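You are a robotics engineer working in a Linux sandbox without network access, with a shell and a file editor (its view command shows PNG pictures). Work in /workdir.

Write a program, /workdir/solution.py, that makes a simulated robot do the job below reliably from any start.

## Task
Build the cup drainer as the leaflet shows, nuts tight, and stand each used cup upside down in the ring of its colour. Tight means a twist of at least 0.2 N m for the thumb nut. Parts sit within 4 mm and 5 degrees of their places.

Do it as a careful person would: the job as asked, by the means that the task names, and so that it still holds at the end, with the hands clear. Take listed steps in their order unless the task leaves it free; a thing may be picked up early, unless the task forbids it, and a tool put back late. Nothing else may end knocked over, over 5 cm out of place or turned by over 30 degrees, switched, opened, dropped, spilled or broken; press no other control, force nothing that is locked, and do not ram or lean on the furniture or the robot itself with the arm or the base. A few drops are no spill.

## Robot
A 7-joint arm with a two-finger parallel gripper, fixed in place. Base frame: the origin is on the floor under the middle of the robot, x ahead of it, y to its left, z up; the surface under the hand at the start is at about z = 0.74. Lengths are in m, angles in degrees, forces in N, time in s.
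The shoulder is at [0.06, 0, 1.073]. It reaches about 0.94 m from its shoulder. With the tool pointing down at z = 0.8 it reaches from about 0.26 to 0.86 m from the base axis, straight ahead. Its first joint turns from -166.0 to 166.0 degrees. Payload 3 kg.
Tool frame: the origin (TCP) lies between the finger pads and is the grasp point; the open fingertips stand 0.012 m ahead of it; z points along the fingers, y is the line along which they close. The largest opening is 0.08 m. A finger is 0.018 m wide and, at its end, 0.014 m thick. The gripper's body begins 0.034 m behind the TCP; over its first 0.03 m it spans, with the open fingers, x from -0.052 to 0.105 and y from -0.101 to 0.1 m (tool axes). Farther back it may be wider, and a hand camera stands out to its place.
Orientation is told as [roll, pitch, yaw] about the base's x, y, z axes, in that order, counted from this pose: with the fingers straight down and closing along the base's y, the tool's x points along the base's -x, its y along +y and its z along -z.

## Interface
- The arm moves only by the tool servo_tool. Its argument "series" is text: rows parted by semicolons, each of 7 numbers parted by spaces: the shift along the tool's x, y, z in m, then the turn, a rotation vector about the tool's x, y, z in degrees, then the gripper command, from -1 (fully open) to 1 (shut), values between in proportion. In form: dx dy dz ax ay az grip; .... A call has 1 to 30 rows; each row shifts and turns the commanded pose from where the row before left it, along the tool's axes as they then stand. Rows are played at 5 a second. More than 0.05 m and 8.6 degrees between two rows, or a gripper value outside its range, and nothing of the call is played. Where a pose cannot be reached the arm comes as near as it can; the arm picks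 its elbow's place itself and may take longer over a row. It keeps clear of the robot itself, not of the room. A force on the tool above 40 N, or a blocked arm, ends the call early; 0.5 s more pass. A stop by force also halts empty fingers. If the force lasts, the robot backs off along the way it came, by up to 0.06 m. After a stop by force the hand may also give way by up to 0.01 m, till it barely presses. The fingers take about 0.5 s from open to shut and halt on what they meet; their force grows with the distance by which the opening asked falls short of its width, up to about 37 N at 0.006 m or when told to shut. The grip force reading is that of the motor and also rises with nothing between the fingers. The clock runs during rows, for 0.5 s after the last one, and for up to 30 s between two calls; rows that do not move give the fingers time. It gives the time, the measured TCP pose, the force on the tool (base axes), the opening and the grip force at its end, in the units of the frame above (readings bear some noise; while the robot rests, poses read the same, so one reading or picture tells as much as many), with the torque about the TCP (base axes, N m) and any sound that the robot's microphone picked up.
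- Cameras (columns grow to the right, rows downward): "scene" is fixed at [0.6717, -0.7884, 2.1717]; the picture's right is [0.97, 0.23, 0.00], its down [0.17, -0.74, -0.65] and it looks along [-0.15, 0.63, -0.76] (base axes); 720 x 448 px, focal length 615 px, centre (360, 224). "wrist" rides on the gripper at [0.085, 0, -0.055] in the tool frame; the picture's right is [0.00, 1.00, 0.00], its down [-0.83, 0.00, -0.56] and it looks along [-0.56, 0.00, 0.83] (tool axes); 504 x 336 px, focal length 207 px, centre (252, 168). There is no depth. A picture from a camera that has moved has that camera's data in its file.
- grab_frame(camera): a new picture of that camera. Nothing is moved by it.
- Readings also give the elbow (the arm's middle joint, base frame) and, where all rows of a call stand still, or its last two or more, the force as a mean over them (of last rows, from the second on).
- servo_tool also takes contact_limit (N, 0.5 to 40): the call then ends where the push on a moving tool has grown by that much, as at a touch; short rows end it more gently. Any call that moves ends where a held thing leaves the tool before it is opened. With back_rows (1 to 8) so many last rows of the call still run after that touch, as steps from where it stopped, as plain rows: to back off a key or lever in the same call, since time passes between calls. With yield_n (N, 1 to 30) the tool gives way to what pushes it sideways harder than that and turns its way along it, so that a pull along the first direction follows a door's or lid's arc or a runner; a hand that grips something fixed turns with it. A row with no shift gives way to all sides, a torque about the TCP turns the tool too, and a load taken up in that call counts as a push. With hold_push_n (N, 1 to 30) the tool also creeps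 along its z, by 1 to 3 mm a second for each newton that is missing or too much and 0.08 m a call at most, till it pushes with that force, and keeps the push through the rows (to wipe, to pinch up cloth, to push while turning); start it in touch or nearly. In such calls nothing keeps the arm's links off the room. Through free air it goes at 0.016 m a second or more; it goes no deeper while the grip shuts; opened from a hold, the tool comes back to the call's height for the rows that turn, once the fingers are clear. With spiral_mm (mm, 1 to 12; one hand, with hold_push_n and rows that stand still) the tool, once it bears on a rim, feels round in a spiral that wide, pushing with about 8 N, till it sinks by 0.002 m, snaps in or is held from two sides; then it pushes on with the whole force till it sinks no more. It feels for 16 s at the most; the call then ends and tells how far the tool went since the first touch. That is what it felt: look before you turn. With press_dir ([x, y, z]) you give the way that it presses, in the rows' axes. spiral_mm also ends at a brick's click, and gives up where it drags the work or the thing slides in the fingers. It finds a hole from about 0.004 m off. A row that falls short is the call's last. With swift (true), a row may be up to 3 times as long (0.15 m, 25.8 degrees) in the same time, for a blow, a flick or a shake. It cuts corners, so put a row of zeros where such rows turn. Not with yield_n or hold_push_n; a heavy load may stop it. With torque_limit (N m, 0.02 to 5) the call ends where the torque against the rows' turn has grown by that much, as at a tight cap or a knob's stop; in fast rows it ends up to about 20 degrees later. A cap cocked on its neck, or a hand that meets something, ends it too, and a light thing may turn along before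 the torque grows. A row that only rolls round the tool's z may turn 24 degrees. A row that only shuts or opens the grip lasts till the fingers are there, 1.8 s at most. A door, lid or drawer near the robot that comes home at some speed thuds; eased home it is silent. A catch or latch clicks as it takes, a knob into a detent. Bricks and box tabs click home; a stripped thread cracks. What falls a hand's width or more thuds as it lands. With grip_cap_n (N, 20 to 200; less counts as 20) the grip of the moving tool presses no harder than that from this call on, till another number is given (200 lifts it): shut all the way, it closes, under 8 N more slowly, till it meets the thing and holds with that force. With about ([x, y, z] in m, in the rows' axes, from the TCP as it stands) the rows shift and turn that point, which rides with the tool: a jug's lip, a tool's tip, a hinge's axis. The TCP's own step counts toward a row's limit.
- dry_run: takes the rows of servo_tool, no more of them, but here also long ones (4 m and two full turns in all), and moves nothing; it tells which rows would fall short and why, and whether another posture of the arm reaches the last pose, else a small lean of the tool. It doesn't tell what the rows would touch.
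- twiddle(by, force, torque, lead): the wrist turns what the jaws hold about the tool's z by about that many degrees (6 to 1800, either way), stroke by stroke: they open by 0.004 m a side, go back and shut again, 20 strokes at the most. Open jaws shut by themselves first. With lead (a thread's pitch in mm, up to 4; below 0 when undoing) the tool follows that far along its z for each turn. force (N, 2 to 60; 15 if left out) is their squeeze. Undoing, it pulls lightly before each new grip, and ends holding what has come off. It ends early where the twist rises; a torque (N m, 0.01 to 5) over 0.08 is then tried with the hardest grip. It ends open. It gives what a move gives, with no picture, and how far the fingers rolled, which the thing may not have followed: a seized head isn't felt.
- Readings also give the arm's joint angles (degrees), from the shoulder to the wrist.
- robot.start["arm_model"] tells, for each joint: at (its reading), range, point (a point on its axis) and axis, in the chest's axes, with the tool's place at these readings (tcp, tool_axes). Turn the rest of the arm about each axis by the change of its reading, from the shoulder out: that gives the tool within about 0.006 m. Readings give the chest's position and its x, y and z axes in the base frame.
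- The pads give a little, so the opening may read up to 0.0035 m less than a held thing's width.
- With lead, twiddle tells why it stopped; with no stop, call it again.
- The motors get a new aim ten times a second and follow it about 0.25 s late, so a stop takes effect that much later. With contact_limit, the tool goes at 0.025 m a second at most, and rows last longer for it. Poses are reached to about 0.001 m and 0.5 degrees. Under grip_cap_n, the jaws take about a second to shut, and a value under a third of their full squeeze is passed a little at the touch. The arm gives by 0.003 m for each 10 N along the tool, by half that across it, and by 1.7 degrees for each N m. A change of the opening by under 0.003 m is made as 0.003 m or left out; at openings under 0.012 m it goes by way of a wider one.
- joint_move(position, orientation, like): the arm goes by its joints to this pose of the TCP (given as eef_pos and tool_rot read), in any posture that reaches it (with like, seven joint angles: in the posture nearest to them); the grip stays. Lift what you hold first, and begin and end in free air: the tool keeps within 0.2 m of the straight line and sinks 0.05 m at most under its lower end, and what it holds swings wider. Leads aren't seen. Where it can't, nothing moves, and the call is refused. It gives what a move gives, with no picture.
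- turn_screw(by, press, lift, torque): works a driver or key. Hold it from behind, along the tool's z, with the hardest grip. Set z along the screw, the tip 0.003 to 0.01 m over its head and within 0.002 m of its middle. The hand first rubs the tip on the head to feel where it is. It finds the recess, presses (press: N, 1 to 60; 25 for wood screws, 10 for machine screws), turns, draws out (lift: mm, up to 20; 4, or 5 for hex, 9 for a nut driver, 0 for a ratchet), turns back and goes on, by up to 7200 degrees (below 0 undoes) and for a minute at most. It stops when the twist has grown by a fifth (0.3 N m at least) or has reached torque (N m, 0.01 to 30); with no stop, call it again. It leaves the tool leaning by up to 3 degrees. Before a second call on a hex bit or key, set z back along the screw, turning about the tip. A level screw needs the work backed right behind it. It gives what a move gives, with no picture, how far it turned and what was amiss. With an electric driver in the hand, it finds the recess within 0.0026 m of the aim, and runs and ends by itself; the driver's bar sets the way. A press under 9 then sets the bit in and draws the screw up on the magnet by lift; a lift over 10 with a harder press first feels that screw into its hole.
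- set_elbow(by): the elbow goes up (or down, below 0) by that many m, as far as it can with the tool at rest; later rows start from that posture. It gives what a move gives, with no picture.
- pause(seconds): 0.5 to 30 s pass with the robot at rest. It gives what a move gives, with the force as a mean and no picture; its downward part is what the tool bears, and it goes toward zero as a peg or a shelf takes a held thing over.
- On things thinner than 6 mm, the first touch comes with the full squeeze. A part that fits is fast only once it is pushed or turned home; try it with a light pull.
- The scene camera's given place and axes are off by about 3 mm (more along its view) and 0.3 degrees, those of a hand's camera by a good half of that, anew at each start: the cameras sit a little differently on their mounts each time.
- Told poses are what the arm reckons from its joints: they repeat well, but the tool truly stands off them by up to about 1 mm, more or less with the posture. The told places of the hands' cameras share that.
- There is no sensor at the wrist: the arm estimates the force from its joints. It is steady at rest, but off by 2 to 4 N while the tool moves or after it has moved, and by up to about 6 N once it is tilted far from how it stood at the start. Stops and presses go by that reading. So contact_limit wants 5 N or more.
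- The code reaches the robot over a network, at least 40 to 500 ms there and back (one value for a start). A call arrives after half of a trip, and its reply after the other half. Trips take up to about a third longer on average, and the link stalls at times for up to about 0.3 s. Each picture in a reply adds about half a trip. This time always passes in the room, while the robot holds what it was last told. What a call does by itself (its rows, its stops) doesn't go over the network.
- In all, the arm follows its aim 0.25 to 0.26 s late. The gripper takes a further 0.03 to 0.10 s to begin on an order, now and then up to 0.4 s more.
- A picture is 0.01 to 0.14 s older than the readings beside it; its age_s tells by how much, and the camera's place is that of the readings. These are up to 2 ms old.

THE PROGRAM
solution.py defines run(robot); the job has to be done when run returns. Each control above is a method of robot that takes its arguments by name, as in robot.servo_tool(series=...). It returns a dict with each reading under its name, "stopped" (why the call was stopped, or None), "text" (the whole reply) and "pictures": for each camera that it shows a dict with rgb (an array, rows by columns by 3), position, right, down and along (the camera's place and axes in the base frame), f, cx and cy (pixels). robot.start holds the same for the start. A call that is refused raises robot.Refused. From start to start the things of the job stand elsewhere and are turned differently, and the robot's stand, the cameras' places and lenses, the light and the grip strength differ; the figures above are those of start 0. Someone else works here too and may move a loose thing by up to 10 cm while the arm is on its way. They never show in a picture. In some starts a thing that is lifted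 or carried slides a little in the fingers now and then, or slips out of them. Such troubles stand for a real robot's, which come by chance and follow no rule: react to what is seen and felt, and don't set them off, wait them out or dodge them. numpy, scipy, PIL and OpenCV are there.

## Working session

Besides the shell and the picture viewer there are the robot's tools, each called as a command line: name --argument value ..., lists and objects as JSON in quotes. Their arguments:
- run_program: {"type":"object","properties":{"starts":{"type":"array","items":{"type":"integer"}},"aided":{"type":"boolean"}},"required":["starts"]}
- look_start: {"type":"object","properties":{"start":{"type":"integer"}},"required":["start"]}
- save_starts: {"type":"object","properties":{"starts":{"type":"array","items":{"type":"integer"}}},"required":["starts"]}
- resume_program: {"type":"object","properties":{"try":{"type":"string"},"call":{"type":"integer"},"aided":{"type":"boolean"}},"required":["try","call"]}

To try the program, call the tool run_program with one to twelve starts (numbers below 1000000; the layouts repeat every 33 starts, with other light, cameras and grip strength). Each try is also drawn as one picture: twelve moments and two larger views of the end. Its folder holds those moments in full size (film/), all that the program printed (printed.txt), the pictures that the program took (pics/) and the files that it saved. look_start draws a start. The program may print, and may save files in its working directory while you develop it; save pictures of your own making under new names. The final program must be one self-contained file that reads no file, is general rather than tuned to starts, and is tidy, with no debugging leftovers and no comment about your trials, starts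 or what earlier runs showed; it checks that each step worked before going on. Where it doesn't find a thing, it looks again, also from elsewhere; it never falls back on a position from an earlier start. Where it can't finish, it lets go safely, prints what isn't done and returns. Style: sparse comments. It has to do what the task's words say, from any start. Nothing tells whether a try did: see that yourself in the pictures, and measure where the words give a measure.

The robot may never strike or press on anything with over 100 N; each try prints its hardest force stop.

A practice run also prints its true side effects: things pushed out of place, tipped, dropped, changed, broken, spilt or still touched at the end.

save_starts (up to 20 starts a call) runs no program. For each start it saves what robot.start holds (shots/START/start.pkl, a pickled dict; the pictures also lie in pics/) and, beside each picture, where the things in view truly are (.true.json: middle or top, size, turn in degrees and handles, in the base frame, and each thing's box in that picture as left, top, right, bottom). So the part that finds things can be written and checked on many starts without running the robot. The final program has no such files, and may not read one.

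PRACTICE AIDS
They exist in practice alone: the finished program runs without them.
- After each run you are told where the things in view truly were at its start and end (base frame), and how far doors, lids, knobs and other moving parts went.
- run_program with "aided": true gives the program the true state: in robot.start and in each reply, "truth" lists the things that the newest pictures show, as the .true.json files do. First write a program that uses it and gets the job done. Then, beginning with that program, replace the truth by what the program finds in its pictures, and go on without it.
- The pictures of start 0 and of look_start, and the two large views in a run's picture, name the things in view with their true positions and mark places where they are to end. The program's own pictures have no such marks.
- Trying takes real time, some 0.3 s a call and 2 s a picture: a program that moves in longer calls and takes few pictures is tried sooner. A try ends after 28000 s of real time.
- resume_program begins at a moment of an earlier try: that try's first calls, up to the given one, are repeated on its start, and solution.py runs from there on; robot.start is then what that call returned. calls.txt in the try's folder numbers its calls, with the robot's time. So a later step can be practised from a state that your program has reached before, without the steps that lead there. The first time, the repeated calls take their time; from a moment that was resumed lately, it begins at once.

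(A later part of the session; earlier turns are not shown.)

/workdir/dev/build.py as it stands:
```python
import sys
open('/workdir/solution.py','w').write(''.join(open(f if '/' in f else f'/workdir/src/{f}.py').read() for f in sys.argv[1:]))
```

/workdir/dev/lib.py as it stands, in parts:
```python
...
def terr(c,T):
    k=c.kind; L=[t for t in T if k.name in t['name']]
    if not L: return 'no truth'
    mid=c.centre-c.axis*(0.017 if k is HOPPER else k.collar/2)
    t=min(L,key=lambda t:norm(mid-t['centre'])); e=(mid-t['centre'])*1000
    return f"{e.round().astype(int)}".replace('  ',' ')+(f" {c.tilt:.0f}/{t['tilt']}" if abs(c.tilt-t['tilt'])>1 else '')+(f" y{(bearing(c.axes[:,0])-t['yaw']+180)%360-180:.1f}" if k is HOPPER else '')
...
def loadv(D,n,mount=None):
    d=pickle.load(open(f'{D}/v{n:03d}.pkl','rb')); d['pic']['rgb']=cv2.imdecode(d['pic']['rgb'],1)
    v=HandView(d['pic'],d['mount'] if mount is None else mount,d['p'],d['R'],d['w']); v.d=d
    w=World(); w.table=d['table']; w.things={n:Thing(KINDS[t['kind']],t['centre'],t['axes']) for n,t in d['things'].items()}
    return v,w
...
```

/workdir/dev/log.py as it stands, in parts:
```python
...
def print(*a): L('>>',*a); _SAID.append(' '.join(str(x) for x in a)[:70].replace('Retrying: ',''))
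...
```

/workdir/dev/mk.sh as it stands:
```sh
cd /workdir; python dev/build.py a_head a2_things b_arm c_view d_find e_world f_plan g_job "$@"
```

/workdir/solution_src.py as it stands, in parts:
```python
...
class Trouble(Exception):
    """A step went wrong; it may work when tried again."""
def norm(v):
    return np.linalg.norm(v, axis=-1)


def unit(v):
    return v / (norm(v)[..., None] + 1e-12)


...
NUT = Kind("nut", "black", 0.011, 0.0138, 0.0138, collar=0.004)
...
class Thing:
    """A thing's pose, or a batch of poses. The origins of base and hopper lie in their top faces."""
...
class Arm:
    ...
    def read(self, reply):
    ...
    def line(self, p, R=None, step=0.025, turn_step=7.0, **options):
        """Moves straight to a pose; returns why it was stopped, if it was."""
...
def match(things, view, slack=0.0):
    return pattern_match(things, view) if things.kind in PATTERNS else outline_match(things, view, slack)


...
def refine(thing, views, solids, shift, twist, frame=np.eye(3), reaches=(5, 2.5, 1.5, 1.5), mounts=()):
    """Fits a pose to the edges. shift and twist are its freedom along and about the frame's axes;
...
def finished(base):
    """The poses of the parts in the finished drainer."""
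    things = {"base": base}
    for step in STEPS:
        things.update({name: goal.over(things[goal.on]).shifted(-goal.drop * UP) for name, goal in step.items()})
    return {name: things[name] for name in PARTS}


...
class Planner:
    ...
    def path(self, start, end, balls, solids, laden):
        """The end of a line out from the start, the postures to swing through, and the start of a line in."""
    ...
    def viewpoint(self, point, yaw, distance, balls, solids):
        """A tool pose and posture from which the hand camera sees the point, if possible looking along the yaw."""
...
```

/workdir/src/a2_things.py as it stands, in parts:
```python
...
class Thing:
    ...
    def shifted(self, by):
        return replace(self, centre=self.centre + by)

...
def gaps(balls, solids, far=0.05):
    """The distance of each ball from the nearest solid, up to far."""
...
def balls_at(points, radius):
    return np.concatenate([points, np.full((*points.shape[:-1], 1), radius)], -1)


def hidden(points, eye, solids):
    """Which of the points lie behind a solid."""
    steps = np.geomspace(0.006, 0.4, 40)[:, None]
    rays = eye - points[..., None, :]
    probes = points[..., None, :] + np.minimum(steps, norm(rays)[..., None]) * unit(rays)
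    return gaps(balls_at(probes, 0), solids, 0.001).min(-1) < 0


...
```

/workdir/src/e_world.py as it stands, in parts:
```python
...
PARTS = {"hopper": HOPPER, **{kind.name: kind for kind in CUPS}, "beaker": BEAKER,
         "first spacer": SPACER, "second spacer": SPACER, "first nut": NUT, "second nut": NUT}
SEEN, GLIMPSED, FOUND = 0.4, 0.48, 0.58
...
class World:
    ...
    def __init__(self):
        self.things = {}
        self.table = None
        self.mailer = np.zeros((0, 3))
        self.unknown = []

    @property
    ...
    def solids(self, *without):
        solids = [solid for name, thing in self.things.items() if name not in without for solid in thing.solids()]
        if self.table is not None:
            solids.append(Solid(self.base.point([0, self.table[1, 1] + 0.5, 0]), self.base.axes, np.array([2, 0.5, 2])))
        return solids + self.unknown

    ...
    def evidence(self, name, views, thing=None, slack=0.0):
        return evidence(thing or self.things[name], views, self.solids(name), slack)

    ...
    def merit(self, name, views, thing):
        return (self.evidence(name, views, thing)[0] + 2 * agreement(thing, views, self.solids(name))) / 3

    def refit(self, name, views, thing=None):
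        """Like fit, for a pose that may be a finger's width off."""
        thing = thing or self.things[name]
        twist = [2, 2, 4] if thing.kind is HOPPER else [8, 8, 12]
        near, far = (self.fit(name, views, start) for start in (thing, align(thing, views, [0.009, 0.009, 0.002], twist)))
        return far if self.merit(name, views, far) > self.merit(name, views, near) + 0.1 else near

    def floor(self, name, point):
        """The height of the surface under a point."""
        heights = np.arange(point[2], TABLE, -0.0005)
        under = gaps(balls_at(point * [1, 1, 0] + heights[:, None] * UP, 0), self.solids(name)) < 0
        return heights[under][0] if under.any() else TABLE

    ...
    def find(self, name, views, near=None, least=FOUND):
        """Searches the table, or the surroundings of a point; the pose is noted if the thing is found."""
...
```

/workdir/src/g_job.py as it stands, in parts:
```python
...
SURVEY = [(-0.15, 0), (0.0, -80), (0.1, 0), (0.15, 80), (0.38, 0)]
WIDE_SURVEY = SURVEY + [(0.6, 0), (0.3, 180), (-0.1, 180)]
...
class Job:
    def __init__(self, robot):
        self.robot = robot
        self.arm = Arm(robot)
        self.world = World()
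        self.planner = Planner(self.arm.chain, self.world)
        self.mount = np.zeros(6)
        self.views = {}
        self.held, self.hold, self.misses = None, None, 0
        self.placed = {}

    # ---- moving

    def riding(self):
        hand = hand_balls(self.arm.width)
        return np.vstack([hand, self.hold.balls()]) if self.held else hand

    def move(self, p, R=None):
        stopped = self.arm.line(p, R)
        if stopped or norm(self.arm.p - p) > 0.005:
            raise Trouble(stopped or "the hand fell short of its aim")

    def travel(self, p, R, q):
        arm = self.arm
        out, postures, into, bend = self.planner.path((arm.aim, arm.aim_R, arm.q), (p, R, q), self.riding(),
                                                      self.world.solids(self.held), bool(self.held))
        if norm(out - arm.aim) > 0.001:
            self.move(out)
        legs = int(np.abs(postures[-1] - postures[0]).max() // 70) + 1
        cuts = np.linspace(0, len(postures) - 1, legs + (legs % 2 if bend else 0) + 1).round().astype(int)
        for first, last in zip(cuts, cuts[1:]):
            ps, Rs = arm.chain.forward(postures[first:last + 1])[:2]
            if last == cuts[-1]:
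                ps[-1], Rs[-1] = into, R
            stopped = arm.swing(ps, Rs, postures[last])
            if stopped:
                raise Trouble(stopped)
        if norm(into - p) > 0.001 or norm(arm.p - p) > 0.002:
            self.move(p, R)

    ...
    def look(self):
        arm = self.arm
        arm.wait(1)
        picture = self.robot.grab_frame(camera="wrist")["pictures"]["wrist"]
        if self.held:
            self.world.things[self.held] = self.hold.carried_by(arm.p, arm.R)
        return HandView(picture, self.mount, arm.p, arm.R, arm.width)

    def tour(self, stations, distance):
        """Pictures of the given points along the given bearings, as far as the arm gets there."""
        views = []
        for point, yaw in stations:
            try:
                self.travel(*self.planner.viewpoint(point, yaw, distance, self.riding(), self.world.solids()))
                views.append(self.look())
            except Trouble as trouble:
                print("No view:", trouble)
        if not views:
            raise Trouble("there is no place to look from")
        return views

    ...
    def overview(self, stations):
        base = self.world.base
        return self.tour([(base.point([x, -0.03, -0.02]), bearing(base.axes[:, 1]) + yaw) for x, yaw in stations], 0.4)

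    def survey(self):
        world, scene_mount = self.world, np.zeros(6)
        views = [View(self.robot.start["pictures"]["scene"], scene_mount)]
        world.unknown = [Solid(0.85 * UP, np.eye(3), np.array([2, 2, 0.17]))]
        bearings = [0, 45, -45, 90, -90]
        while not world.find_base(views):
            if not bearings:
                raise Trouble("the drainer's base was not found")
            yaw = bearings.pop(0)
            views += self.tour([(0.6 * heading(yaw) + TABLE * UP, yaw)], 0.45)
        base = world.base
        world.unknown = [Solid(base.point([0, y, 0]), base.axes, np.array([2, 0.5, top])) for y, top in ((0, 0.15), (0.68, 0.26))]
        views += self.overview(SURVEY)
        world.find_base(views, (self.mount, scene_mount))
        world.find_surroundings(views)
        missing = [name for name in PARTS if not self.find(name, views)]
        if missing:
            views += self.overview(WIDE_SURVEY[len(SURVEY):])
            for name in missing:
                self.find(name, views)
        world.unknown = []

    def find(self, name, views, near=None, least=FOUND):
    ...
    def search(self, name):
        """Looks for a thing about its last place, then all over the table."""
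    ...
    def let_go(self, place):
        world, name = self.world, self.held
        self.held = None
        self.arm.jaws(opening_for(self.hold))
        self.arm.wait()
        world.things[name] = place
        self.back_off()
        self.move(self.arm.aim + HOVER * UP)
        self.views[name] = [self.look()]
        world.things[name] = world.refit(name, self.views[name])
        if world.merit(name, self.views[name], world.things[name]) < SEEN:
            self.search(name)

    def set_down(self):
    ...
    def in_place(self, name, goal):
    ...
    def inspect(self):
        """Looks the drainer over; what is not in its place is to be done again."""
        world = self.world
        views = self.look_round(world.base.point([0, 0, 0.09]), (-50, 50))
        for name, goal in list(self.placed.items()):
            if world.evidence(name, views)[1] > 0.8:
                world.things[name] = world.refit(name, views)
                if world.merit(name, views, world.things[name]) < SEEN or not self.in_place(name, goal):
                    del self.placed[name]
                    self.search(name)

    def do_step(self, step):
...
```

```bash
cd /workdir; cat dev/lib.py; cat dev/sv.py; python dev/sv.py 021_start3 1.5 2 21 22 23 31
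```

```text
import pickle,time,sys,json,glob,os
MODS=[f for f in ('a_head','a2_things','b_arm','c_view','d_find','e_world','f_plan','g_job') if os.path.exists(f'/workdir/src/{f}.py')]
exec(compile(''.join(open(f'/workdir/src/{f}.py').read() for f in MODS),'/workdir/solution_src.py','exec'))
open('/workdir/solution_src.py','w').write(''.join(open(f'/workdir/src/{f}.py').read() for f in MODS))
np.set_printoptions(precision=4,suppress=True,linewidth=200)
def loadrun(D):
    ms,mw=np.zeros(6),np.zeros(6); sc=pickle.load(open(D+'/scene.pkl','rb')); V=[View(sc['pic'],ms)]; T=list(sc['truth'])
    for f in sorted(glob.glob(D+'/v*.pkl')):
        d=pickle.load(open(f,'rb')); V.append(HandView(d['pic'],mw,d['p'],d['R'],0.08)); T+=d['truth']
    T=list({(t['name'],tuple(t['centre'])):t for t in T}.values())
    return V,T,ms,mw
RUNS=['/workdir/runs/014_start0']+[d for d in sorted(glob.glob('/workdir/runs/015_start*')) if '14' not in d[-2:]]
def terr(c,T):
    k=c.kind; L=[t for t in T if k.name in t['name']]
    if not L: return 'no truth'
    mid=c.centre-c.axis*(0.017 if k is HOPPER else k.collar/2)
    t=min(L,key=lambda t:norm(mid-t['centre'])); e=(mid-t['centre'])*1000
    return f"{e.round().astype(int)}".replace('  ',' ')+(f" {c.tilt:.0f}/{t['tilt']}" if abs(c.tilt-t['tilt'])>1 else '')+(f" y{(bearing(c.axes[:,0])-t['yaw']+180)%360-180:.1f}" if k is HOPPER else '')
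KINDS={k.name:k for k in [BASE,HOPPER,LEAFLET,PEG_BOARD,BEAKER,SPACER,NUT]+CUPS}
def loadv(D,n,mount=None):
    d=pickle.load(open(f'{D}/v{n:03d}.pkl','rb')); d['pic']['rgb']=cv2.imdecode(d['pic']['rgb'],1)
    v=HandView(d['pic'],d['mount'] if mount is None else mount,d['p'],d['R'],d['w']); v.d=d
    w=World(); w.table=d['table']; w.things={n:Thing(KINDS[t['kind']],t['centre'],t['axes']) for n,t in d['things'].items()}
    return v,w
def draw(v,things,sc=1.0):
    im=cv2.resize(np.ascontiguousarray(v.d['pic']['rgb'][...,::-1]),None,fx=sc,fy=sc,interpolation=cv2.INTER_CUBIC if sc>1 else cv2.INTER_AREA)
    for t in things:
        if t.kind in (LEAFLET,PEG_BOARD): continue
        for c,p,_ in edges(t,v.at):
            for u in (v.pixels(p)+0.5)*sc-0.5: cv2.circle(im,tuple(np.rint(u).astype(int).tolist()),0 if sc<1.5 else 1,(255,0,255),-1)
    return im
def sheet(ims,cols,out='/workdir/view/a.png'):
    ims=ims+[0*ims[0]]*(-len(ims)%cols); cv2.imwrite(out,np.vstack([np.hstack(ims[i:i+cols]) for i in range(0,len(ims),cols)]))
exec(open('/workdir/dev/lib.py').read())
D=glob.glob('/workdir/runs/'+sys.argv[1])[0]; sc=float(sys.argv[2]); ims=[]
for a in sys.argv[4:]:
    n=int(a.rstrip('-')); v,w=loadv(D,n); im=draw(v,[] if a.endswith('-') else w.things.values(),sc); cv2.putText(im,str(n),(4,14),0,0.5,(0,255,255),1); ims.append(im)
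sheet(ims,int(sys.argv[3]))
```

View /workdir/view/a.png

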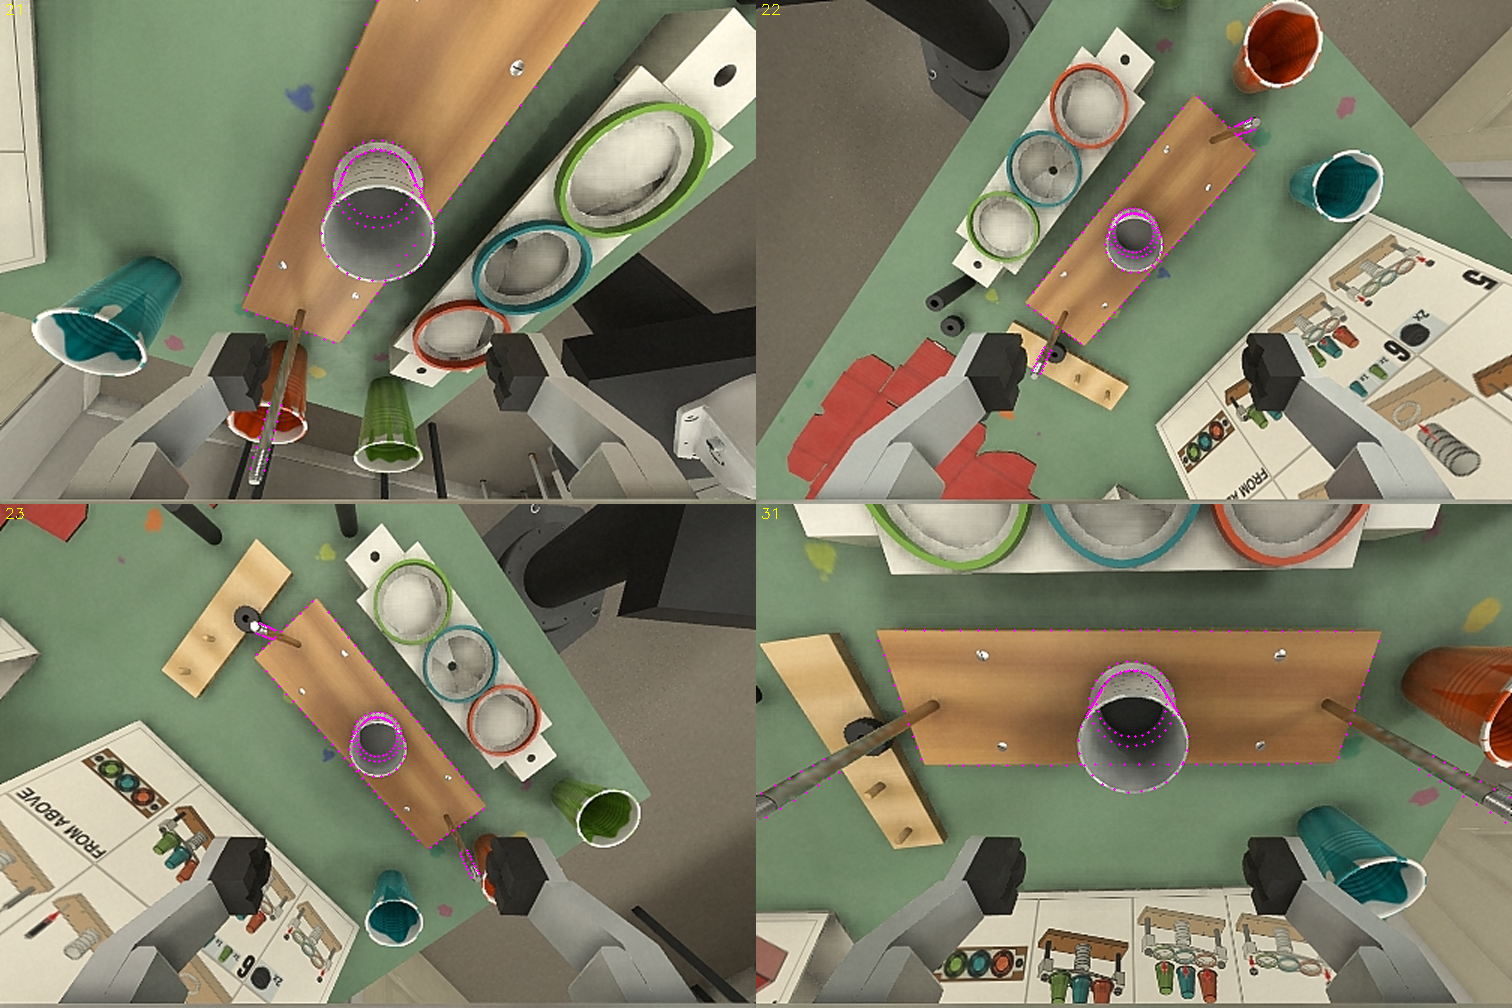

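```bash
cd /workdir; python - <<'E'
p='src/a2_things.py'; s=open(p).read()
s=s.replace('''    """Which of the points lie behind a solid."""
    steps = np.geomspace(0.006, 0.4, 40)[:, None]
    rays = eye - points[..., None, :]
    probes = points[..., None, :] + np.minimum(steps, norm(rays)[..., None]) * unit(rays)
    return gaps(balls_at(probes, 0), solids, 0.001).min(-1) < 0
''','''    """Which of the points lie behind or within a solid."""
    steps = np.geomspace(0.004, 0.4, 42)[:, None]
    rays = eye - points[..., None, :]
    probes = points[..., None, :] + np.minimum(steps, norm(rays)[..., None]) * unit(rays)
    return gaps(balls_at(probes, 0), solids, 0.001).min(-1) < 0
''')
open(p,'w').write(s)
p='src/g_job.py'; s=open(p).read()
s=s.replace('''        missing = [name for name in PARTS if not self.find(name, views)]
        if missing:
            views += self.overview(WIDE_SURVEY[len(SURVEY):])
            for name in missing:
                self.find(name, views)
        world.unknown = []
''','''        missing = [name for name in PARTS if not self.find(name, views)]
        if missing:
            views += self.overview(WIDE_SURVEY[len(SURVEY):])
            for name in missing:
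                self.find(name, views)
        world.unknown = []
''')
s=s.replace("self.planner.path((arm.aim, arm.aim_R, arm.q), (p, R, q), self.riding(),\n                                                      self.world.solids(self.held), bool(self.held))","self.planner.path((arm.aim, arm.aim_R, arm.q), (p, R, q), self.riding(),\n                                                      self.obstacles(), bool(self.held))")
s=s.replace("self.planner.viewpoint(point, yaw, distance, self.riding(), self.world.solids())","self.planner.viewpoint(point, yaw, distance, self.riding(), self.obstacles())")
s=s.replace('''    def move(self, p, R=None):''','''    def obstacles(self):
        return self.world.solids(self.held) + self.unexplored

    def move(self, p, R=None):''')
s=s.replace("world.unknown","self.unexplored")
s=s.replace("        self.placed = {}\n","        self.placed = {}\n        self.unexplored = []\n")
open(p,'w').write(s)
p='src/e_world.py'; s=open(p).read()
s=s.replace("        self.unknown = []\n","").replace("return solids + self.unknown","return solids")
s=s.replace('''    def floor(self, name, point):''','''    def confirm(self, name, views, expected):
        """Notes the expected pose unless the views clearly speak for another; tells whether the thing was seen."""
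        kept = refine(expected, views, self.solids(name), [0.0007, 0.0007, 0.0003], [0.2, 0.2, 2], reaches=(2.5, 1.5))
        merits = [(self.merit(name, views, pose) - doubt, pose) for pose, doubt in ((kept, 0), (self.refit(name, views, expected), 0.1))]
        merit, self.things[name] = max(merits, key=lambda pair: pair[0])
        return merit > SEEN

    def floor(self, name, point):''')
open(p,'w').write(s)
E
cat > dev/t14.py <<'E'
exec(open('/workdir/dev/lib.py').read())
for D in sorted(glob.glob('/workdir/runs/021_start*')):
    L=open(D+'/log.txt').read().split('\n'); import re
    sets=[]
    for i,l in enumerate(L):
        m=re.match(r'  left v(\d+)',l)
        if m: sets.append([int(m[1])])
        m=re.match(r'\[c\d+ v(\d+).*inspect',l)
        if m: sets.append([int(m[1])+1,int(m[1])+2])
    for ns in sets[:4]:
        VV=[loadv(D,n) for n in ns]; V=[v for v,w in VV]; w=VV[-1][1]; e=finished(w.base)['beaker']
        kept=refine(e,V,w.solids('beaker'),[0.0007,0.0007,0.0003],[0.2,0.2,2],reaches=(2.5,1.5)); free=w.refit('beaker',V,e)
        off=e.shifted(0.005*X)
        print(D[-7:],ns,'kept %.2f'%w.merit('beaker',V,kept),terr(kept,V[-1].d['truth']),'free %.2f'%w.merit('beaker',V,free),terr(free,V[-1].d['truth']),'off %.2f'%w.merit('beaker',V,off))
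E
python dev/t14.py; grep -n -B3 "fell short" runs/021_start[16]/log.txt | cut -c1-220
```

```text
_start1 [21] kept 0.59 [-1 0 0] free 0.59 [0 0 1] off 0.27
_start1 [26] kept 0.64 [-1 0 0] free 0.65 [-1 0 1] off 0.18
_start1 [31] kept 0.63 [0 0 0] free 0.63 [0 0 0] off 0.16
_start1 [36] kept 0.62 [0 0 0] free 0.64 [0 0 1] off 0.19
_start2 [21] kept 0.67 [-1 0 0] free 0.68 [-1 0 1] off 0.20
_start2 [26] kept 0.68 [-1 0 0] free 0.68 [0 0 0] off 0.19
_start2 [31] kept 0.68 [-1 0 0] free 0.68 [0 0 0] off 0.15
_start2 [36] kept 0.65 [0 0 0] free 0.66 [0 0 0] off 0.18
_start3 [21] kept 0.65 [1 0 0] free 0.62 [2 0 0] off 0.31
_start3 [22, 23] kept 0.82 [1 0 0] free 0.82 [2 0 1] off 0.30
_start3 [31] kept 0.67 [0 0 0] free 0.68 [0 0 0] off 0.19
_start3 [36] kept 0.70 [0 0 0] free 0.69 [0 0 0] off 0.17
_start6 [21] kept 0.56 [-1 1 0] free 0.57 [-1 1 0] off 0.21
_start6 [22, 23] kept 0.78 [0 1 0] free 0.81 [0 1 1] off 0.35
_start6 [31] kept 0.64 [-1 0 0] free 0.64 [-1 0 1] off 0.18
_start6 [39] kept 0.69 [-1 1 0] free 0.70 [-1 1 1] off 0.17
_start7 [21] kept 0.61 [0 0 0] free 0.61 [0 0 0] off 0.25
_start7 [26] kept 0.65 [-1 0 0] free 0.65 [-1 0 0] off 0.22
_start7 [31] kept 0.65 [-1 -1 0] free 0.65 [-1 -1 1] off 0.21
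_start7 [36] kept 0.66 [-1 -1 0] free 0.67 [0 0 0] off 0.19
_start8 [21] kept 0.67 [0 0 0] free 0.68 [0 0 1] off 0.26
_start8 [26] kept 0.64 [ 0 -1 0] free 0.64 [-1 0 0] off 0.18
_start8 [31] kept 0.64 [ 0 -1 0] free 0.64 [ 1 -2 1] off 0.18
_start8 [36] kept 0.65 [ 0 -1 0] free 0.65 [ 0 -1 0] off 0.25
runs/021_start1/log.txt-153-  spiral 497.5 [0.338, 0.538, 0.8161]
runs/021_start1/log.txt-154-  TEXT servo_tool the tool went since the first touch: [-0.0025, -0.0011, -0.0058]
runs/021_start1/log.txt-155-  lower True [-1.1 -1.   2.3] yaw63 tilt-6 roll0
runs/021_start1/log.txt:156:>> Retrying: the hand fell short of its aim
--
runs/021_start6/log.txt-53-  spiral 261.2 [0.4427, 0.5781, 0.8181]
runs/021_start6/log.txt-54-  TEXT servo_tool the tool went since the first touch: [-0.0016, 0.0071, -0.0031]
runs/021_start6/log.txt-55-  lower False [-1.6  6.2  6.1] yaw87 tilt-4 roll-1
runs/021_start6/log.txt:56:>> Retrying: the hand fell short of its aim
runs/021_start6/log.txt-57-  hold v36 0.78/0.7 a0.79 [-0.8 -1.  21.5] lean1.3 side2.4 w 0.0547 41.4 (-0.5 1.2 -0.2) 5/5
runs/021_start6/log.txt-58-[c156 v36 t263 cpu59] put base [0.    0.    0.035] tilt0
runs/021_start6/log.txt:59:>> Retrying: the hand fell short of its aim
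```

```bash
cd /workdir; sed -n 48,66p runs/021_start6/log.txt | cut -c1-200; head -3 runs/021_start6/calls.txt | cut -c1-200; sed -n 150,162p runs/021_start6/calls.txt | cut -c1-260; grep -c spiral runs/021_start*/log.txt; grep -h "spiral\|lower\|first touch" runs/021_start[27]/log.txt | head -30 | cut -c1-120
```

```text
  watch v33 0.46/1.0 a0.55 (-4.5 -1.4 3.0) 7/0 
  hold v34 0.64/0.7 a0.65 [-2.7 -0.7 16.1] lean-1.8 side0.9 w 0.0554 44.9 (-1.8 -0.1 6.2) 5/0
[c146 v34 t237 cpu58] put base [0.    0.    0.035] tilt0
  hold v35 0.53/0.7 a0.67 [-3.  -0.8 17.2] lean-3.2 side1.8 w 0.0554 44.7 (-1.0 0.0 4.8) 2/5
  sighted base [-0.2  0.4 -0.4] -0.05
  spiral 261.2 [0.4427, 0.5781, 0.8181]
  TEXT servo_tool the tool went since the first touch: [-0.0016, 0.0071, -0.0031]
  lower False [-1.6  6.2  6.1] yaw87 tilt-4 roll-1
>> Retrying: the hand fell short of its aim
  hold v36 0.78/0.7 a0.79 [-0.8 -1.  21.5] lean1.3 side2.4 w 0.0547 41.4 (-0.5 1.2 -0.2) 5/5
[c156 v36 t263 cpu59] put base [0.    0.    0.035] tilt0
>> Retrying: the hand fell short of its aim
  hold v37 0.69/0.7 a0.80 [-0.9 -0.9 21.5] lean1.1 side2.4 w 0.0547 40.7 (-0.6 1.3 -0.6) 5/5
[c159 v37 t266 cpu59] put base [0.    0.    0.035] tilt0
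  hold v38 0.58/0.7 a0.77 [-0.5 -1.  21.4] lean0.7 side2.3 w 0.0547 42.0 (-0.9 0.4 -0.1)
  sighted base [ 0.1  0.5 -0.6] -0.01
  lower True [0.1 0.2 0.2] yaw65 tilt3 roll-2
  left v39 0.79/1.0 a0.67 off [-2.4 -1.8  2.3] (-3.3 -0.8 1.7) 9/0
[c171 v39 t278 cpu60] FETCH beaker 
1 2.4 s joint_move
2 4.5 s joint_move
3 5.4 s servo_tool
150 241.6 s grab_frame
151 242.7 s servo_tool
152 243.9 s servo_tool
153 261.2 s servo_tool
154 262.1 s servo_tool
155 263.1 s servo_tool
156 263.3 s grab_frame
157 264.7 s servo_tool
158 265.6 s servo_tool
159 265.8 s grab_frame
160 267.4 s joint_move
161 268.5 s servo_tool
162 269.4 s servo_tool
runs/021_start1/log.txt:3
runs/021_start2/log.txt:0
runs/021_start3/log.txt:0
runs/021_start6/log.txt:1
runs/021_start7/log.txt:0
runs/021_start8/log.txt:2
  lower True [0.5 0.1 0.6] yaw75 tilt-1 roll-0
  lower True [-0.1 -0.2  0.4] yaw45 tilt-6 roll-0
  lower True [-0.6  0.5  0.5] yaw45 tilt-6 roll0
  lower True [-0.1 -0.3  0.8] yaw55 tilt-6 roll-1
  lower True [0.5 0.6 0.6] yaw55 tilt-7 roll-0
  lower True [0.2 0.3 0.7] yaw55 tilt-7 roll-0
  lower True [-0.4 -0.   0.3] yaw-175 tilt1 roll-0
  lower True [-0.1  0.  -0.2] yaw135 tilt0 roll-0
  lower True [ 0.1 -0.1  0.7] yaw45 tilt-6 roll0
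  lower True [0.4 0.  0. ] yaw45 tilt-7 roll1
  lower True [0.6 0.4 0.7] yaw55 tilt-7 roll-0
  lower True [ 0.5 -0.6  0.9] yaw45 tilt-6 roll1
  lower True [0.3 0.1 0.8] yaw55 tilt-7 roll-1
  lower True [-0.1 -0.1  0.9] yaw45 tilt-6 roll0
  lower True [-0.1 -0.3  0.4] yaw45 tilt-5 roll0
  lower True [0.5 0.6 0.7] yaw45 tilt-6 roll0
  lower True [ 0.1  0.1 -0. ] yaw45 tilt-7 roll0
  lower True [0.2 0.4 0.7] yaw55 tilt-7 roll-1
  lower True [ 0.2 -0.2  0.7] yaw55 tilt-6 roll-0
  lower True [0.4 0.3 0.7] yaw45 tilt-6 roll0
  lower True [-0.1  0.   1.2] yaw45 tilt-7 roll0
  lower True [0.1 0.2 0.5] yaw35 tilt-6 roll1
  lower True [-0.  -0.1  0.4] yaw45 tilt-6 roll-0
  lower True [0.2 0.2 0.5] yaw45 tilt-6 roll0
  lower True [-0.4  0.   0.6] yaw165 tilt0 roll-0
  lower True [-0.   0.3  0.4] yaw35 tilt-7 roll-0
  lower True [0.  0.3 0.5] yaw35 tilt-6 roll0
  lower True [0.2 0.6 0.5] yaw35 tilt-6 roll0
  lower True [-0.1  0.2  0.7] yaw35 tilt-7 roll-0
  lower True [-0.1  0.4  0.5] yaw35 tilt-7 roll0
```

```bash
cd /workdir; python - <<'E'
p='src/g_job.py'; s=open(p).read()
s=s.replace('''        stopped = self.arm.line(p, R)
        if stopped or norm(self.arm.p - p) > 0.005:
            raise Trouble(stopped or "the hand fell short of its aim")
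''','''        arm, R = self.arm, self.arm.aim_R if R is None else R
        stopped = arm.line(p, R)
        if not stopped and norm(arm.p - p) > 0.002:
            arm.aim, arm.aim_R = arm.p, arm.R
            stopped = arm.line(p, R)
        if stopped or norm(arm.p - p) > 0.005:
            raise Trouble(stopped or "the hand fell short of its aim")
''')
s=s.replace('''        self.views[name] = [self.look()]
        world.things[name] = world.refit(name, self.views[name])
        if world.merit(name, self.views[name], world.things[name]) < SEEN:
            self.search(name)
''','''        self.views[name] = [self.look()]
        if not world.confirm(name, self.views[name], place):
            self.search(name)
''')
s=s.replace('''        self.views[name] = [self.look()]
        world.things[name] = world.refit(name, self.views[name], Thing(NUT, seat, np.eye(3)))
        if not tight:
''','''        self.views[name] = [self.look()]
        world.confirm(name, self.views[name], Thing(NUT, seat, np.eye(3)))
        if not tight:
''')
s=s.replace('''            if world.evidence(name, views)[1] > 0.8:
                world.things[name] = world.refit(name, views)
                if world.merit(name, views, world.things[name]) < SEEN or not self.in_place(name, goal):
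                    del self.placed[name]
                    self.search(name)
''','''            if world.evidence(name, views)[1] < 0.8:
                continue
            if not (world.confirm(name, views, world.things[name]) and self.in_place(name, goal)):
                del self.placed[name]
                self.search(name)
''')
open(p,'w').write(s)
E
sh dev/mk.sh dev/log.py; python -c "import solution"
```

```text
(no output)
```

run_program --starts '[1,2,3,6,8]' --aided true

```text
start 1: the program ran to its end; ended at 762 s after 307 calls; force stops 0; side effects: none; picture: runs/022_start1/film.png
truly, at the start (base frame, m): catch beaker middle [0.52, 0.509, 0.775], turned 60.0 degrees; drain hopper middle [0.266, 0.437, 0.765], turned -40.0 degrees; spacer tube middle [0.279, 0.301, 0.777], turned -94.0 degrees; spacer tube middle [0.65, 0.467, 0.777], turned -162.0 degrees; used orange cup middle [0.181, 0.72, 0.78], turned 83.0 degrees; used teal cup middle [0.341, 0.664, 0.78], turned -157.0 degrees; used green cup middle [0.086, 0.609, 0.78], turned 46.0 degrees; thumb nut middle [0.413, 0.618, 0.747], turned 30.0 degrees; thumb nut middle [0.612, 0.405, 0.747], turned -155.0 degrees; red mailer left front ear middle [0.517, 0.134, 0.741], turned to -0.0 degrees (shut 90.0, open 0.0); red mailer front wall middle [0.593, 0.056, 0.741], turned to 0.0 degrees (shut 90.0, open 0.0); red mailer left wall top middle [0.547, 0.223, 0.741], turned to 0.0 degrees (shut 90.0, open 0.0); red mailer left inner wall middle [0.525, 0.246, 0.741], turned to 0.0 degrees (shut 90.0, open 0.0); red mailer left outer wall middle [0.571, 0.2, 0.741], turned to -0.0 degrees (shut 90.0, open 0.0); red mailer middle [0.654, 0.117, 0.741], turned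 -45.0 degrees; red mailer left back ear middle [0.636, 0.254, 0.741], turned to 0.0 degrees (shut 90.0, open 0.0)
truly, at the end (base frame, m): catch beaker middle [0.339, 0.538, 0.795], turned 156.0 degrees; drain hopper middle [0.339, 0.538, 0.86], turned -45.0 degrees; spacer tube middle [0.44, 0.437, 0.797], turned -61.0 degrees; spacer tube middle [0.239, 0.638, 0.797], turned 156.0 degrees; used orange cup middle [0.181, 0.72, 0.78], turned 83.0 degrees; used teal cup middle [0.341, 0.664, 0.78], turned -157.0 degrees; used green cup middle [0.086, 0.609, 0.78], turned 46.0 degrees; thumb nut middle [0.239, 0.638, 0.887], turned -15.0 degrees; thumb nut middle [0.44, 0.437, 0.884], turned -164.0 degrees; drainer leaflet middle [0.518, 0.778, 0.873], turned -37.0 degrees; peg board middle [0.523, 0.403, 0.753], turned -45.0 degrees
truly, parts that move: red mailer left front ear turns from 90 (shut) to 0 (open) degrees: -0 at the start, -0 to -0 on the way, -0 at the end; red mailer front wall turns from 90 (shut) to 0 (open) degrees: 0 at the start, 0 to 0 on the way, 0 at the end; red mailer left wall top turns from 90 (shut) to 0 (open) degrees: 0 at the start, 0 to 0 on the way, 0 at the end; red mailer left inner wall turns from 90 (shut) to 0 (open) degrees: 0 at the start, 0 to 0 on the way, 0 at the end; red mailer left outer wall turns from 90 (shut) to 0 (open) degrees: -0 at the start, -0 to -0 on the way, -0 at the end; red mailer left back ear turns from 90 (shut) to 0 (open) degrees: 0 at the start, 0 to 0 on the way, 0 at the end; red mailer left lid wing turns from 90 (shut) to 0 (open) degrees: 0 at the start, 0 to 0 on the way, 0 at the end; red mailer back wall turns from 90 (shut) to 0 (open) degrees: -0 at the start, -0 to -0 on the way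, -0 at the end
ee path | there is no free path | there is no free path | No view: there is no free path | No view: there is no free path | there is no place to look from | there is no free path | there is no free path | there is no free path | there is no free path | there is no free path | there is no free path | there is no free path | there is no free path | No view: there is no free path | No view: there is no free path | there is no place to look from | Not done: first nut, orange cup, teal cup, green cup

start 2: the program ran to its end; ended at 569 s after 267 calls; force stops 0; side effects: none; picture: runs/022_start2/film.png
truly, at the start (base frame, m): catch beaker middle [0.497, 0.123, 0.775], turned 58.0 degrees; drain hopper middle [0.32, 0.284, 0.765], turned -37.0 degrees; spacer tube middle [0.455, 0.477, 0.777], turned 84.0 degrees; spacer tube middle [0.719, 0.367, 0.777], turned -172.0 degrees; used orange cup middle [0.365, 0.561, 0.78], turned 35.0 degrees; used teal cup middle [0.235, 0.57, 0.78], turned -56.0 degrees; used green cup middle [0.142, 0.459, 0.78], turned 127.0 degrees; thumb nut middle [0.727, 0.239, 0.747], turned 65.0 degrees; thumb nut middle [0.573, 0.414, 0.747], turned -164.0 degrees
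truly, at the end (base frame, m): catch beaker middle [0.411, 0.396, 0.795], turned 33.0 degrees; drain hopper middle [0.41, 0.395, 0.86], turned -45.0 degrees; spacer tube middle [0.309, 0.496, 0.797], turned 173.0 degrees; spacer tube middle [0.511, 0.296, 0.797], turned -134.0 degrees; used orange cup middle [0.365, 0.561, 0.78], turned 35.0 degrees; used teal cup middle [0.235, 0.57, 0.78], turned -56.0 degrees; used green cup middle [0.142, 0.459, 0.78], turned 127.0 degrees; thumb nut middle [0.31, 0.496, 0.889], turned 136.0 degrees; thumb nut middle [0.573, 0.414, 0.747], turned -164.0 degrees; drainer leaflet middle [0.589, 0.633, 0.873], turned -47.0 degrees; peg board middle [0.594, 0.262, 0.753], turned -45.0 degrees
truly, parts that move: red mailer left inner wall turns from 90 (shut) to 0 (open) degrees: 0 at the start, 0 to 0 on the way, 0 at the end; red mailer left wall top turns from 90 (shut) to 0 (open) degrees: 0 at the start, 0 to 0 on the way, 0 at the end; red mailer left outer wall turns from 90 (shut) to 0 (open) degrees: -0 at the start, -0 to -0 on the way, -0 at the end; red mailer left back ear turns from 90 (shut) to 0 (open) degrees: 0 at the start, 0 to 0 on the way, 0 at the end; red mailer left front ear turns from 90 (shut) to 0 (open) degrees: -0 at the start, -0 to -0 on the way, -0 at the end; red mailer left lid wing turns from 90 (shut) to 0 (open) degrees: 0 at the start, 0 to 0 on the way, 0 at the end; red mailer front wall turns from 90 (shut) to 0 (open) degrees: 0 at the start, 0 to 0 on the way, 0 at the end; red mailer tuck flap turns from 90 (shut) to 0 (open) degrees: -0 at the start, -0 to -0 on the way, -0 at the end
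 there is no free path | there is no free path | there is no free path | there is no free path | there is no free path | there is no free path | there is no free path | there is no free path | there is no free path | there is no free path | there is no free path | there is no free path | there is no free path | there is no free path | No view: there is no free path | No view: there is no free path | there is no place to look from | Not done: first nut, second nut, orange cup, teal cup, green cup

start 3: the program ran to its end; ended at 1137 s after 559 calls; force stops 0; side effects: none; picture: runs/022_start3/film.png
truly, at the start (base frame, m): catch beaker middle [0.632, 0.442, 0.775], turned -157.0 degrees; drain hopper middle [0.397, 0.304, 0.765], turned -44.0 degrees; spacer tube middle [0.532, 0.165, 0.777], turned -55.0 degrees; spacer tube middle [0.684, 0.186, 0.777], turned 48.0 degrees; used orange cup middle [0.308, 0.548, 0.78], turned -140.0 degrees; used teal cup middle [0.442, 0.617, 0.78], turned -94.0 degrees; used green cup middle [0.214, 0.458, 0.78], turned 122.0 degrees; thumb nut middle [0.639, 0.274, 0.757], turned 152.0 degrees; thumb nut middle [0.591, 0.135, 0.747], turned -44.0 degrees
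truly, at the end (base frame, m): catch beaker middle [0.481, 0.397, 0.795], turned -171.0 degrees; drain hopper middle [0.481, 0.395, 0.86], turned -45.0 degrees; spacer tube middle [0.581, 0.295, 0.797], turned -156.0 degrees; spacer tube middle [0.38, 0.496, 0.797], turned 87.0 degrees; used orange cup middle [0.424, 0.454, 0.917], turned -167.0 degrees; used teal cup middle [0.482, 0.393, 0.917], turned 105.0 degrees; used green cup middle [0.538, 0.336, 0.917], turned -45.0 degrees; thumb nut middle [0.581, 0.296, 0.884], turned 103.0 degrees; thumb nut middle [0.38, 0.496, 0.884], turned 18.0 degrees; peg board middle [0.67, 0.278, 0.753], turned -38.0 degrees; drainer leaflet middle [0.701, 0.618, 0.873], turned -44.0 degrees
truly, parts that move: red mailer left inner wall turns from 90 (shut) to 0 (open) degrees: 0 at the start, 0 to 0.1 on the way, 0.1 at the end; red mailer left wall top turns from 90 (shut) to 0 (open) degrees: 0 at the start, -0.1 to 0 on the way, -0.1 at the end; red mailer left outer wall turns from 90 (shut) to 0 (open) degrees: -0 at the start, -0 to -0 on the way, -0 at the end; red mailer left back ear turns from 90 (shut) to 0 (open) degrees: 0 at the start, 0 to 0 on the way, 0 at the end; red mailer left front ear turns from 90 (shut) to 0 (open) degrees: -0 at the start, -0 to -0 on the way, 0 at the end; red mailer left lid wing turns from 90 (shut) to 0 (open) degrees: 0 at the start, 0 to 0 on the way, -0 at the end; red mailer back wall turns from 90 (shut) to 0 (open) degrees: -0 at the start, -0 to -0 on the way, 0 at the end; red mailer lid turns from 90 (shut) to 0 (open) degrees: -0 at the start, -0 to -0 on the way, 0 at the end
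stopped in row 3: the held thing left the tool; the commande | the hopper is not in the fingers | the orange cup has slid in the fingers | The drainer is built and the cups stand in their rings.

start 6: the program ran to its end; ended at 1967 s after 1166 calls; force stops 0; side effects: none; picture: runs/022_start6/film.png
truly, at the start (base frame, m): catch beaker middle [0.741, 0.429, 0.775], turned 73.0 degrees; drain hopper middle [0.378, 0.412, 0.765], turned -50.0 degrees; spacer tube middle [0.425, 0.695, 0.777], turned -10.0 degrees; spacer tube middle [0.504, 0.602, 0.777], turned -137.0 degrees; used orange cup middle [0.248, 0.713, 0.78], turned 125.0 degrees; used teal cup middle [0.314, 0.817, 0.78], turned -126.0 degrees; used green cup middle [0.167, 0.631, 0.78], turned 24.0 degrees; thumb nut middle [0.776, 0.517, 0.747], turned -21.0 degrees; thumb nut middle [0.318, 0.597, 0.747], turned 126.0 degrees
truly, at the end (base frame, m): catch beaker middle [0.446, 0.574, 0.795], turned -132.0 degrees; drain hopper middle [0.445, 0.574, 0.86], turned -45.0 degrees; spacer tube middle [0.345, 0.673, 0.797], turned -19.0 degrees; spacer tube middle [0.546, 0.472, 0.797], turned -12.0 degrees; used orange cup middle [0.248, 0.713, 0.78], turned 125.0 degrees; used teal cup middle [0.572, 0.246, 0.782], turned 15.0 degrees; used green cup middle [0.167, 0.631, 0.78], turned 24.0 degrees; thumb nut middle [0.776, 0.517, 0.747], turned -21.0 degrees; thumb nut middle [0.546, 0.472, 0.884], turned 174.0 degrees; peg board middle [0.629, 0.438, 0.753], turned -45.0 degrees; drainer leaflet middle [0.647, 0.817, 0.873], turned -51.0 degrees
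truly, parts that move: red mailer left inner wall turns from 90 (shut) to 0 (open) degrees: 0 at the start, 0 to 0 on the way, 0 at the end; red mailer left wall top turns from 90 (shut) to 0 (open) degrees: 0 at the start, 0 to 0 on the way, -0 at the end; red mailer left outer wall turns from 90 (shut) to 0 (open) degrees: -0 at the start, -0 to -0 on the way, -0 at the end; red mailer left back ear turns from 90 (shut) to 0 (open) degrees: 0 at the start, 0 to 0 on the way, -0 at the end; red mailer left front ear turns from 90 (shut) to 0 (open) degrees: -0 at the start, -0 to -0 on the way, -0 at the end; red mailer left lid wing turns from 90 (shut) to 0 (open) degrees: 0 at the start, 0 to 0 on the way, -0 at the end; red mailer back wall turns from 90 (shut) to 0 (open) degrees: -0 at the start, -0 to -0 on the way, -0 at the end; red mailer lid turns from 90 (shut) to 0 (open) degrees: -0 at the start, -0 to -0 on the way, 0 at the end
he hand's reach | the first nut is out of the hand's reach | the first nut is out of the hand's reach | the first nut is out of the hand's reach | the first nut is out of the hand's reach | the first nut is out of the hand's reach | the first nut is out of the hand's reach | the first nut is out of the hand's reach | the first nut is out of the hand's reach | the first nut is out of the hand's reach | the first nut is out of the hand's reach | Not done: first nut, orange cup, teal cup, green cup

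start 8: the program ran to its end; ended at 2924 s after 1957 calls; force stops 0; side effects: none; picture: runs/022_start8/film.png
truly, at the start (base frame, m): catch beaker middle [0.542, 0.308, 0.775], turned 164.0 degrees; drain hopper middle [0.167, 0.349, 0.765], turned -38.0 degrees; spacer tube middle [0.278, 0.361, 0.777], turned 18.0 degrees; spacer tube middle [0.335, 0.105, 0.78], turned 17.0 degrees; used orange cup middle [0.169, 0.683, 0.78], turned 167.0 degrees; used teal cup middle [0.279, 0.615, 0.78], turned 127.0 degrees; used green cup middle [0.021, 0.524, 0.78], turned 40.0 degrees; thumb nut middle [0.463, 0.388, 0.757], turned 147.0 degrees; thumb nut middle [0.369, 0.477, 0.747], turned -82.0 degrees; peg board middle [0.441, 0.335, 0.753], turned -48.0 degrees; red mailer left lid wing middle [0.522, 0.234, 0.741], turned to 0.0 degrees (shut 90.0, open 0.0); drainer leaflet middle [0.494, 0.657, 0.873], turned -52.0 degrees
truly, at the end (base frame, m): catch beaker middle [0.269, 0.466, 0.795], turned -81.0 degrees; drain hopper middle [0.167, 0.349, 0.765], turned -38.0 degrees; spacer tube middle [0.169, 0.567, 0.797], turned 169.0 degrees; spacer tube middle [0.37, 0.366, 0.797], turned 122.0 degrees; used orange cup middle [0.169, 0.683, 0.78], turned 167.0 degrees; used teal cup middle [0.279, 0.615, 0.78], turned 127.0 degrees; used green cup middle [0.021, 0.524, 0.78], turned 40.0 degrees; thumb nut middle [0.463, 0.388, 0.757], turned 147.0 degrees; thumb nut middle [0.369, 0.477, 0.747], turned -82.0 degrees; drainer leaflet middle [0.494, 0.657, 0.873], turned -52.0 degrees; peg board middle [0.441, 0.335, 0.753], turned -48.0 degrees
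truly, parts that move: red mailer left lid wing turns from 90 (shut) to 0 (open) degrees: 0 at the start, 0 to 0 on the way, 0 at the end; red mailer left inner wall turns from 90 (shut) to 0 (open) degrees: -0 at the start, -0 to -0 on the way, 0 at the end; red mailer left back ear turns from 90 (shut) to 0 (open) degrees: 0 at the start, 0 to 0 on the way, 0 at the end; red mailer left wall top turns from 90 (shut) to 0 (open) degrees: -0 at the start, -0 to -0 on the way, 0 at the end; red mailer left outer wall turns from 90 (shut) to 0 (open) degrees: 0 at the start, 0 to 0 on the way, -0 at the end; red mailer lid turns from 90 (shut) to 0 (open) degrees: -0 at the start, -0 to -0 on the way, 0 at the end; red mailer back wall turns from 90 (shut) to 0 (open) degrees: -0 at the start, -0 to -0 on the way, -0 at the end; red mailer tuck flap turns from 90 (shut) to 0 (open) degrees: -0 at the start, -0 to -0 on the way, -0 at the end
st spacer was not found | the first spacer was not found | the first spacer was not found | the first spacer was not found | the first spacer was not found | the second spacer was not found | the second spacer was not found | the second spacer was not found | the second spacer was not found | the second spacer was not found | the second spacer was not found | the second spacer was not found | the second spacer was not found | Not done: first spacer, second spacer, hopper, first nut, second nut,
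```

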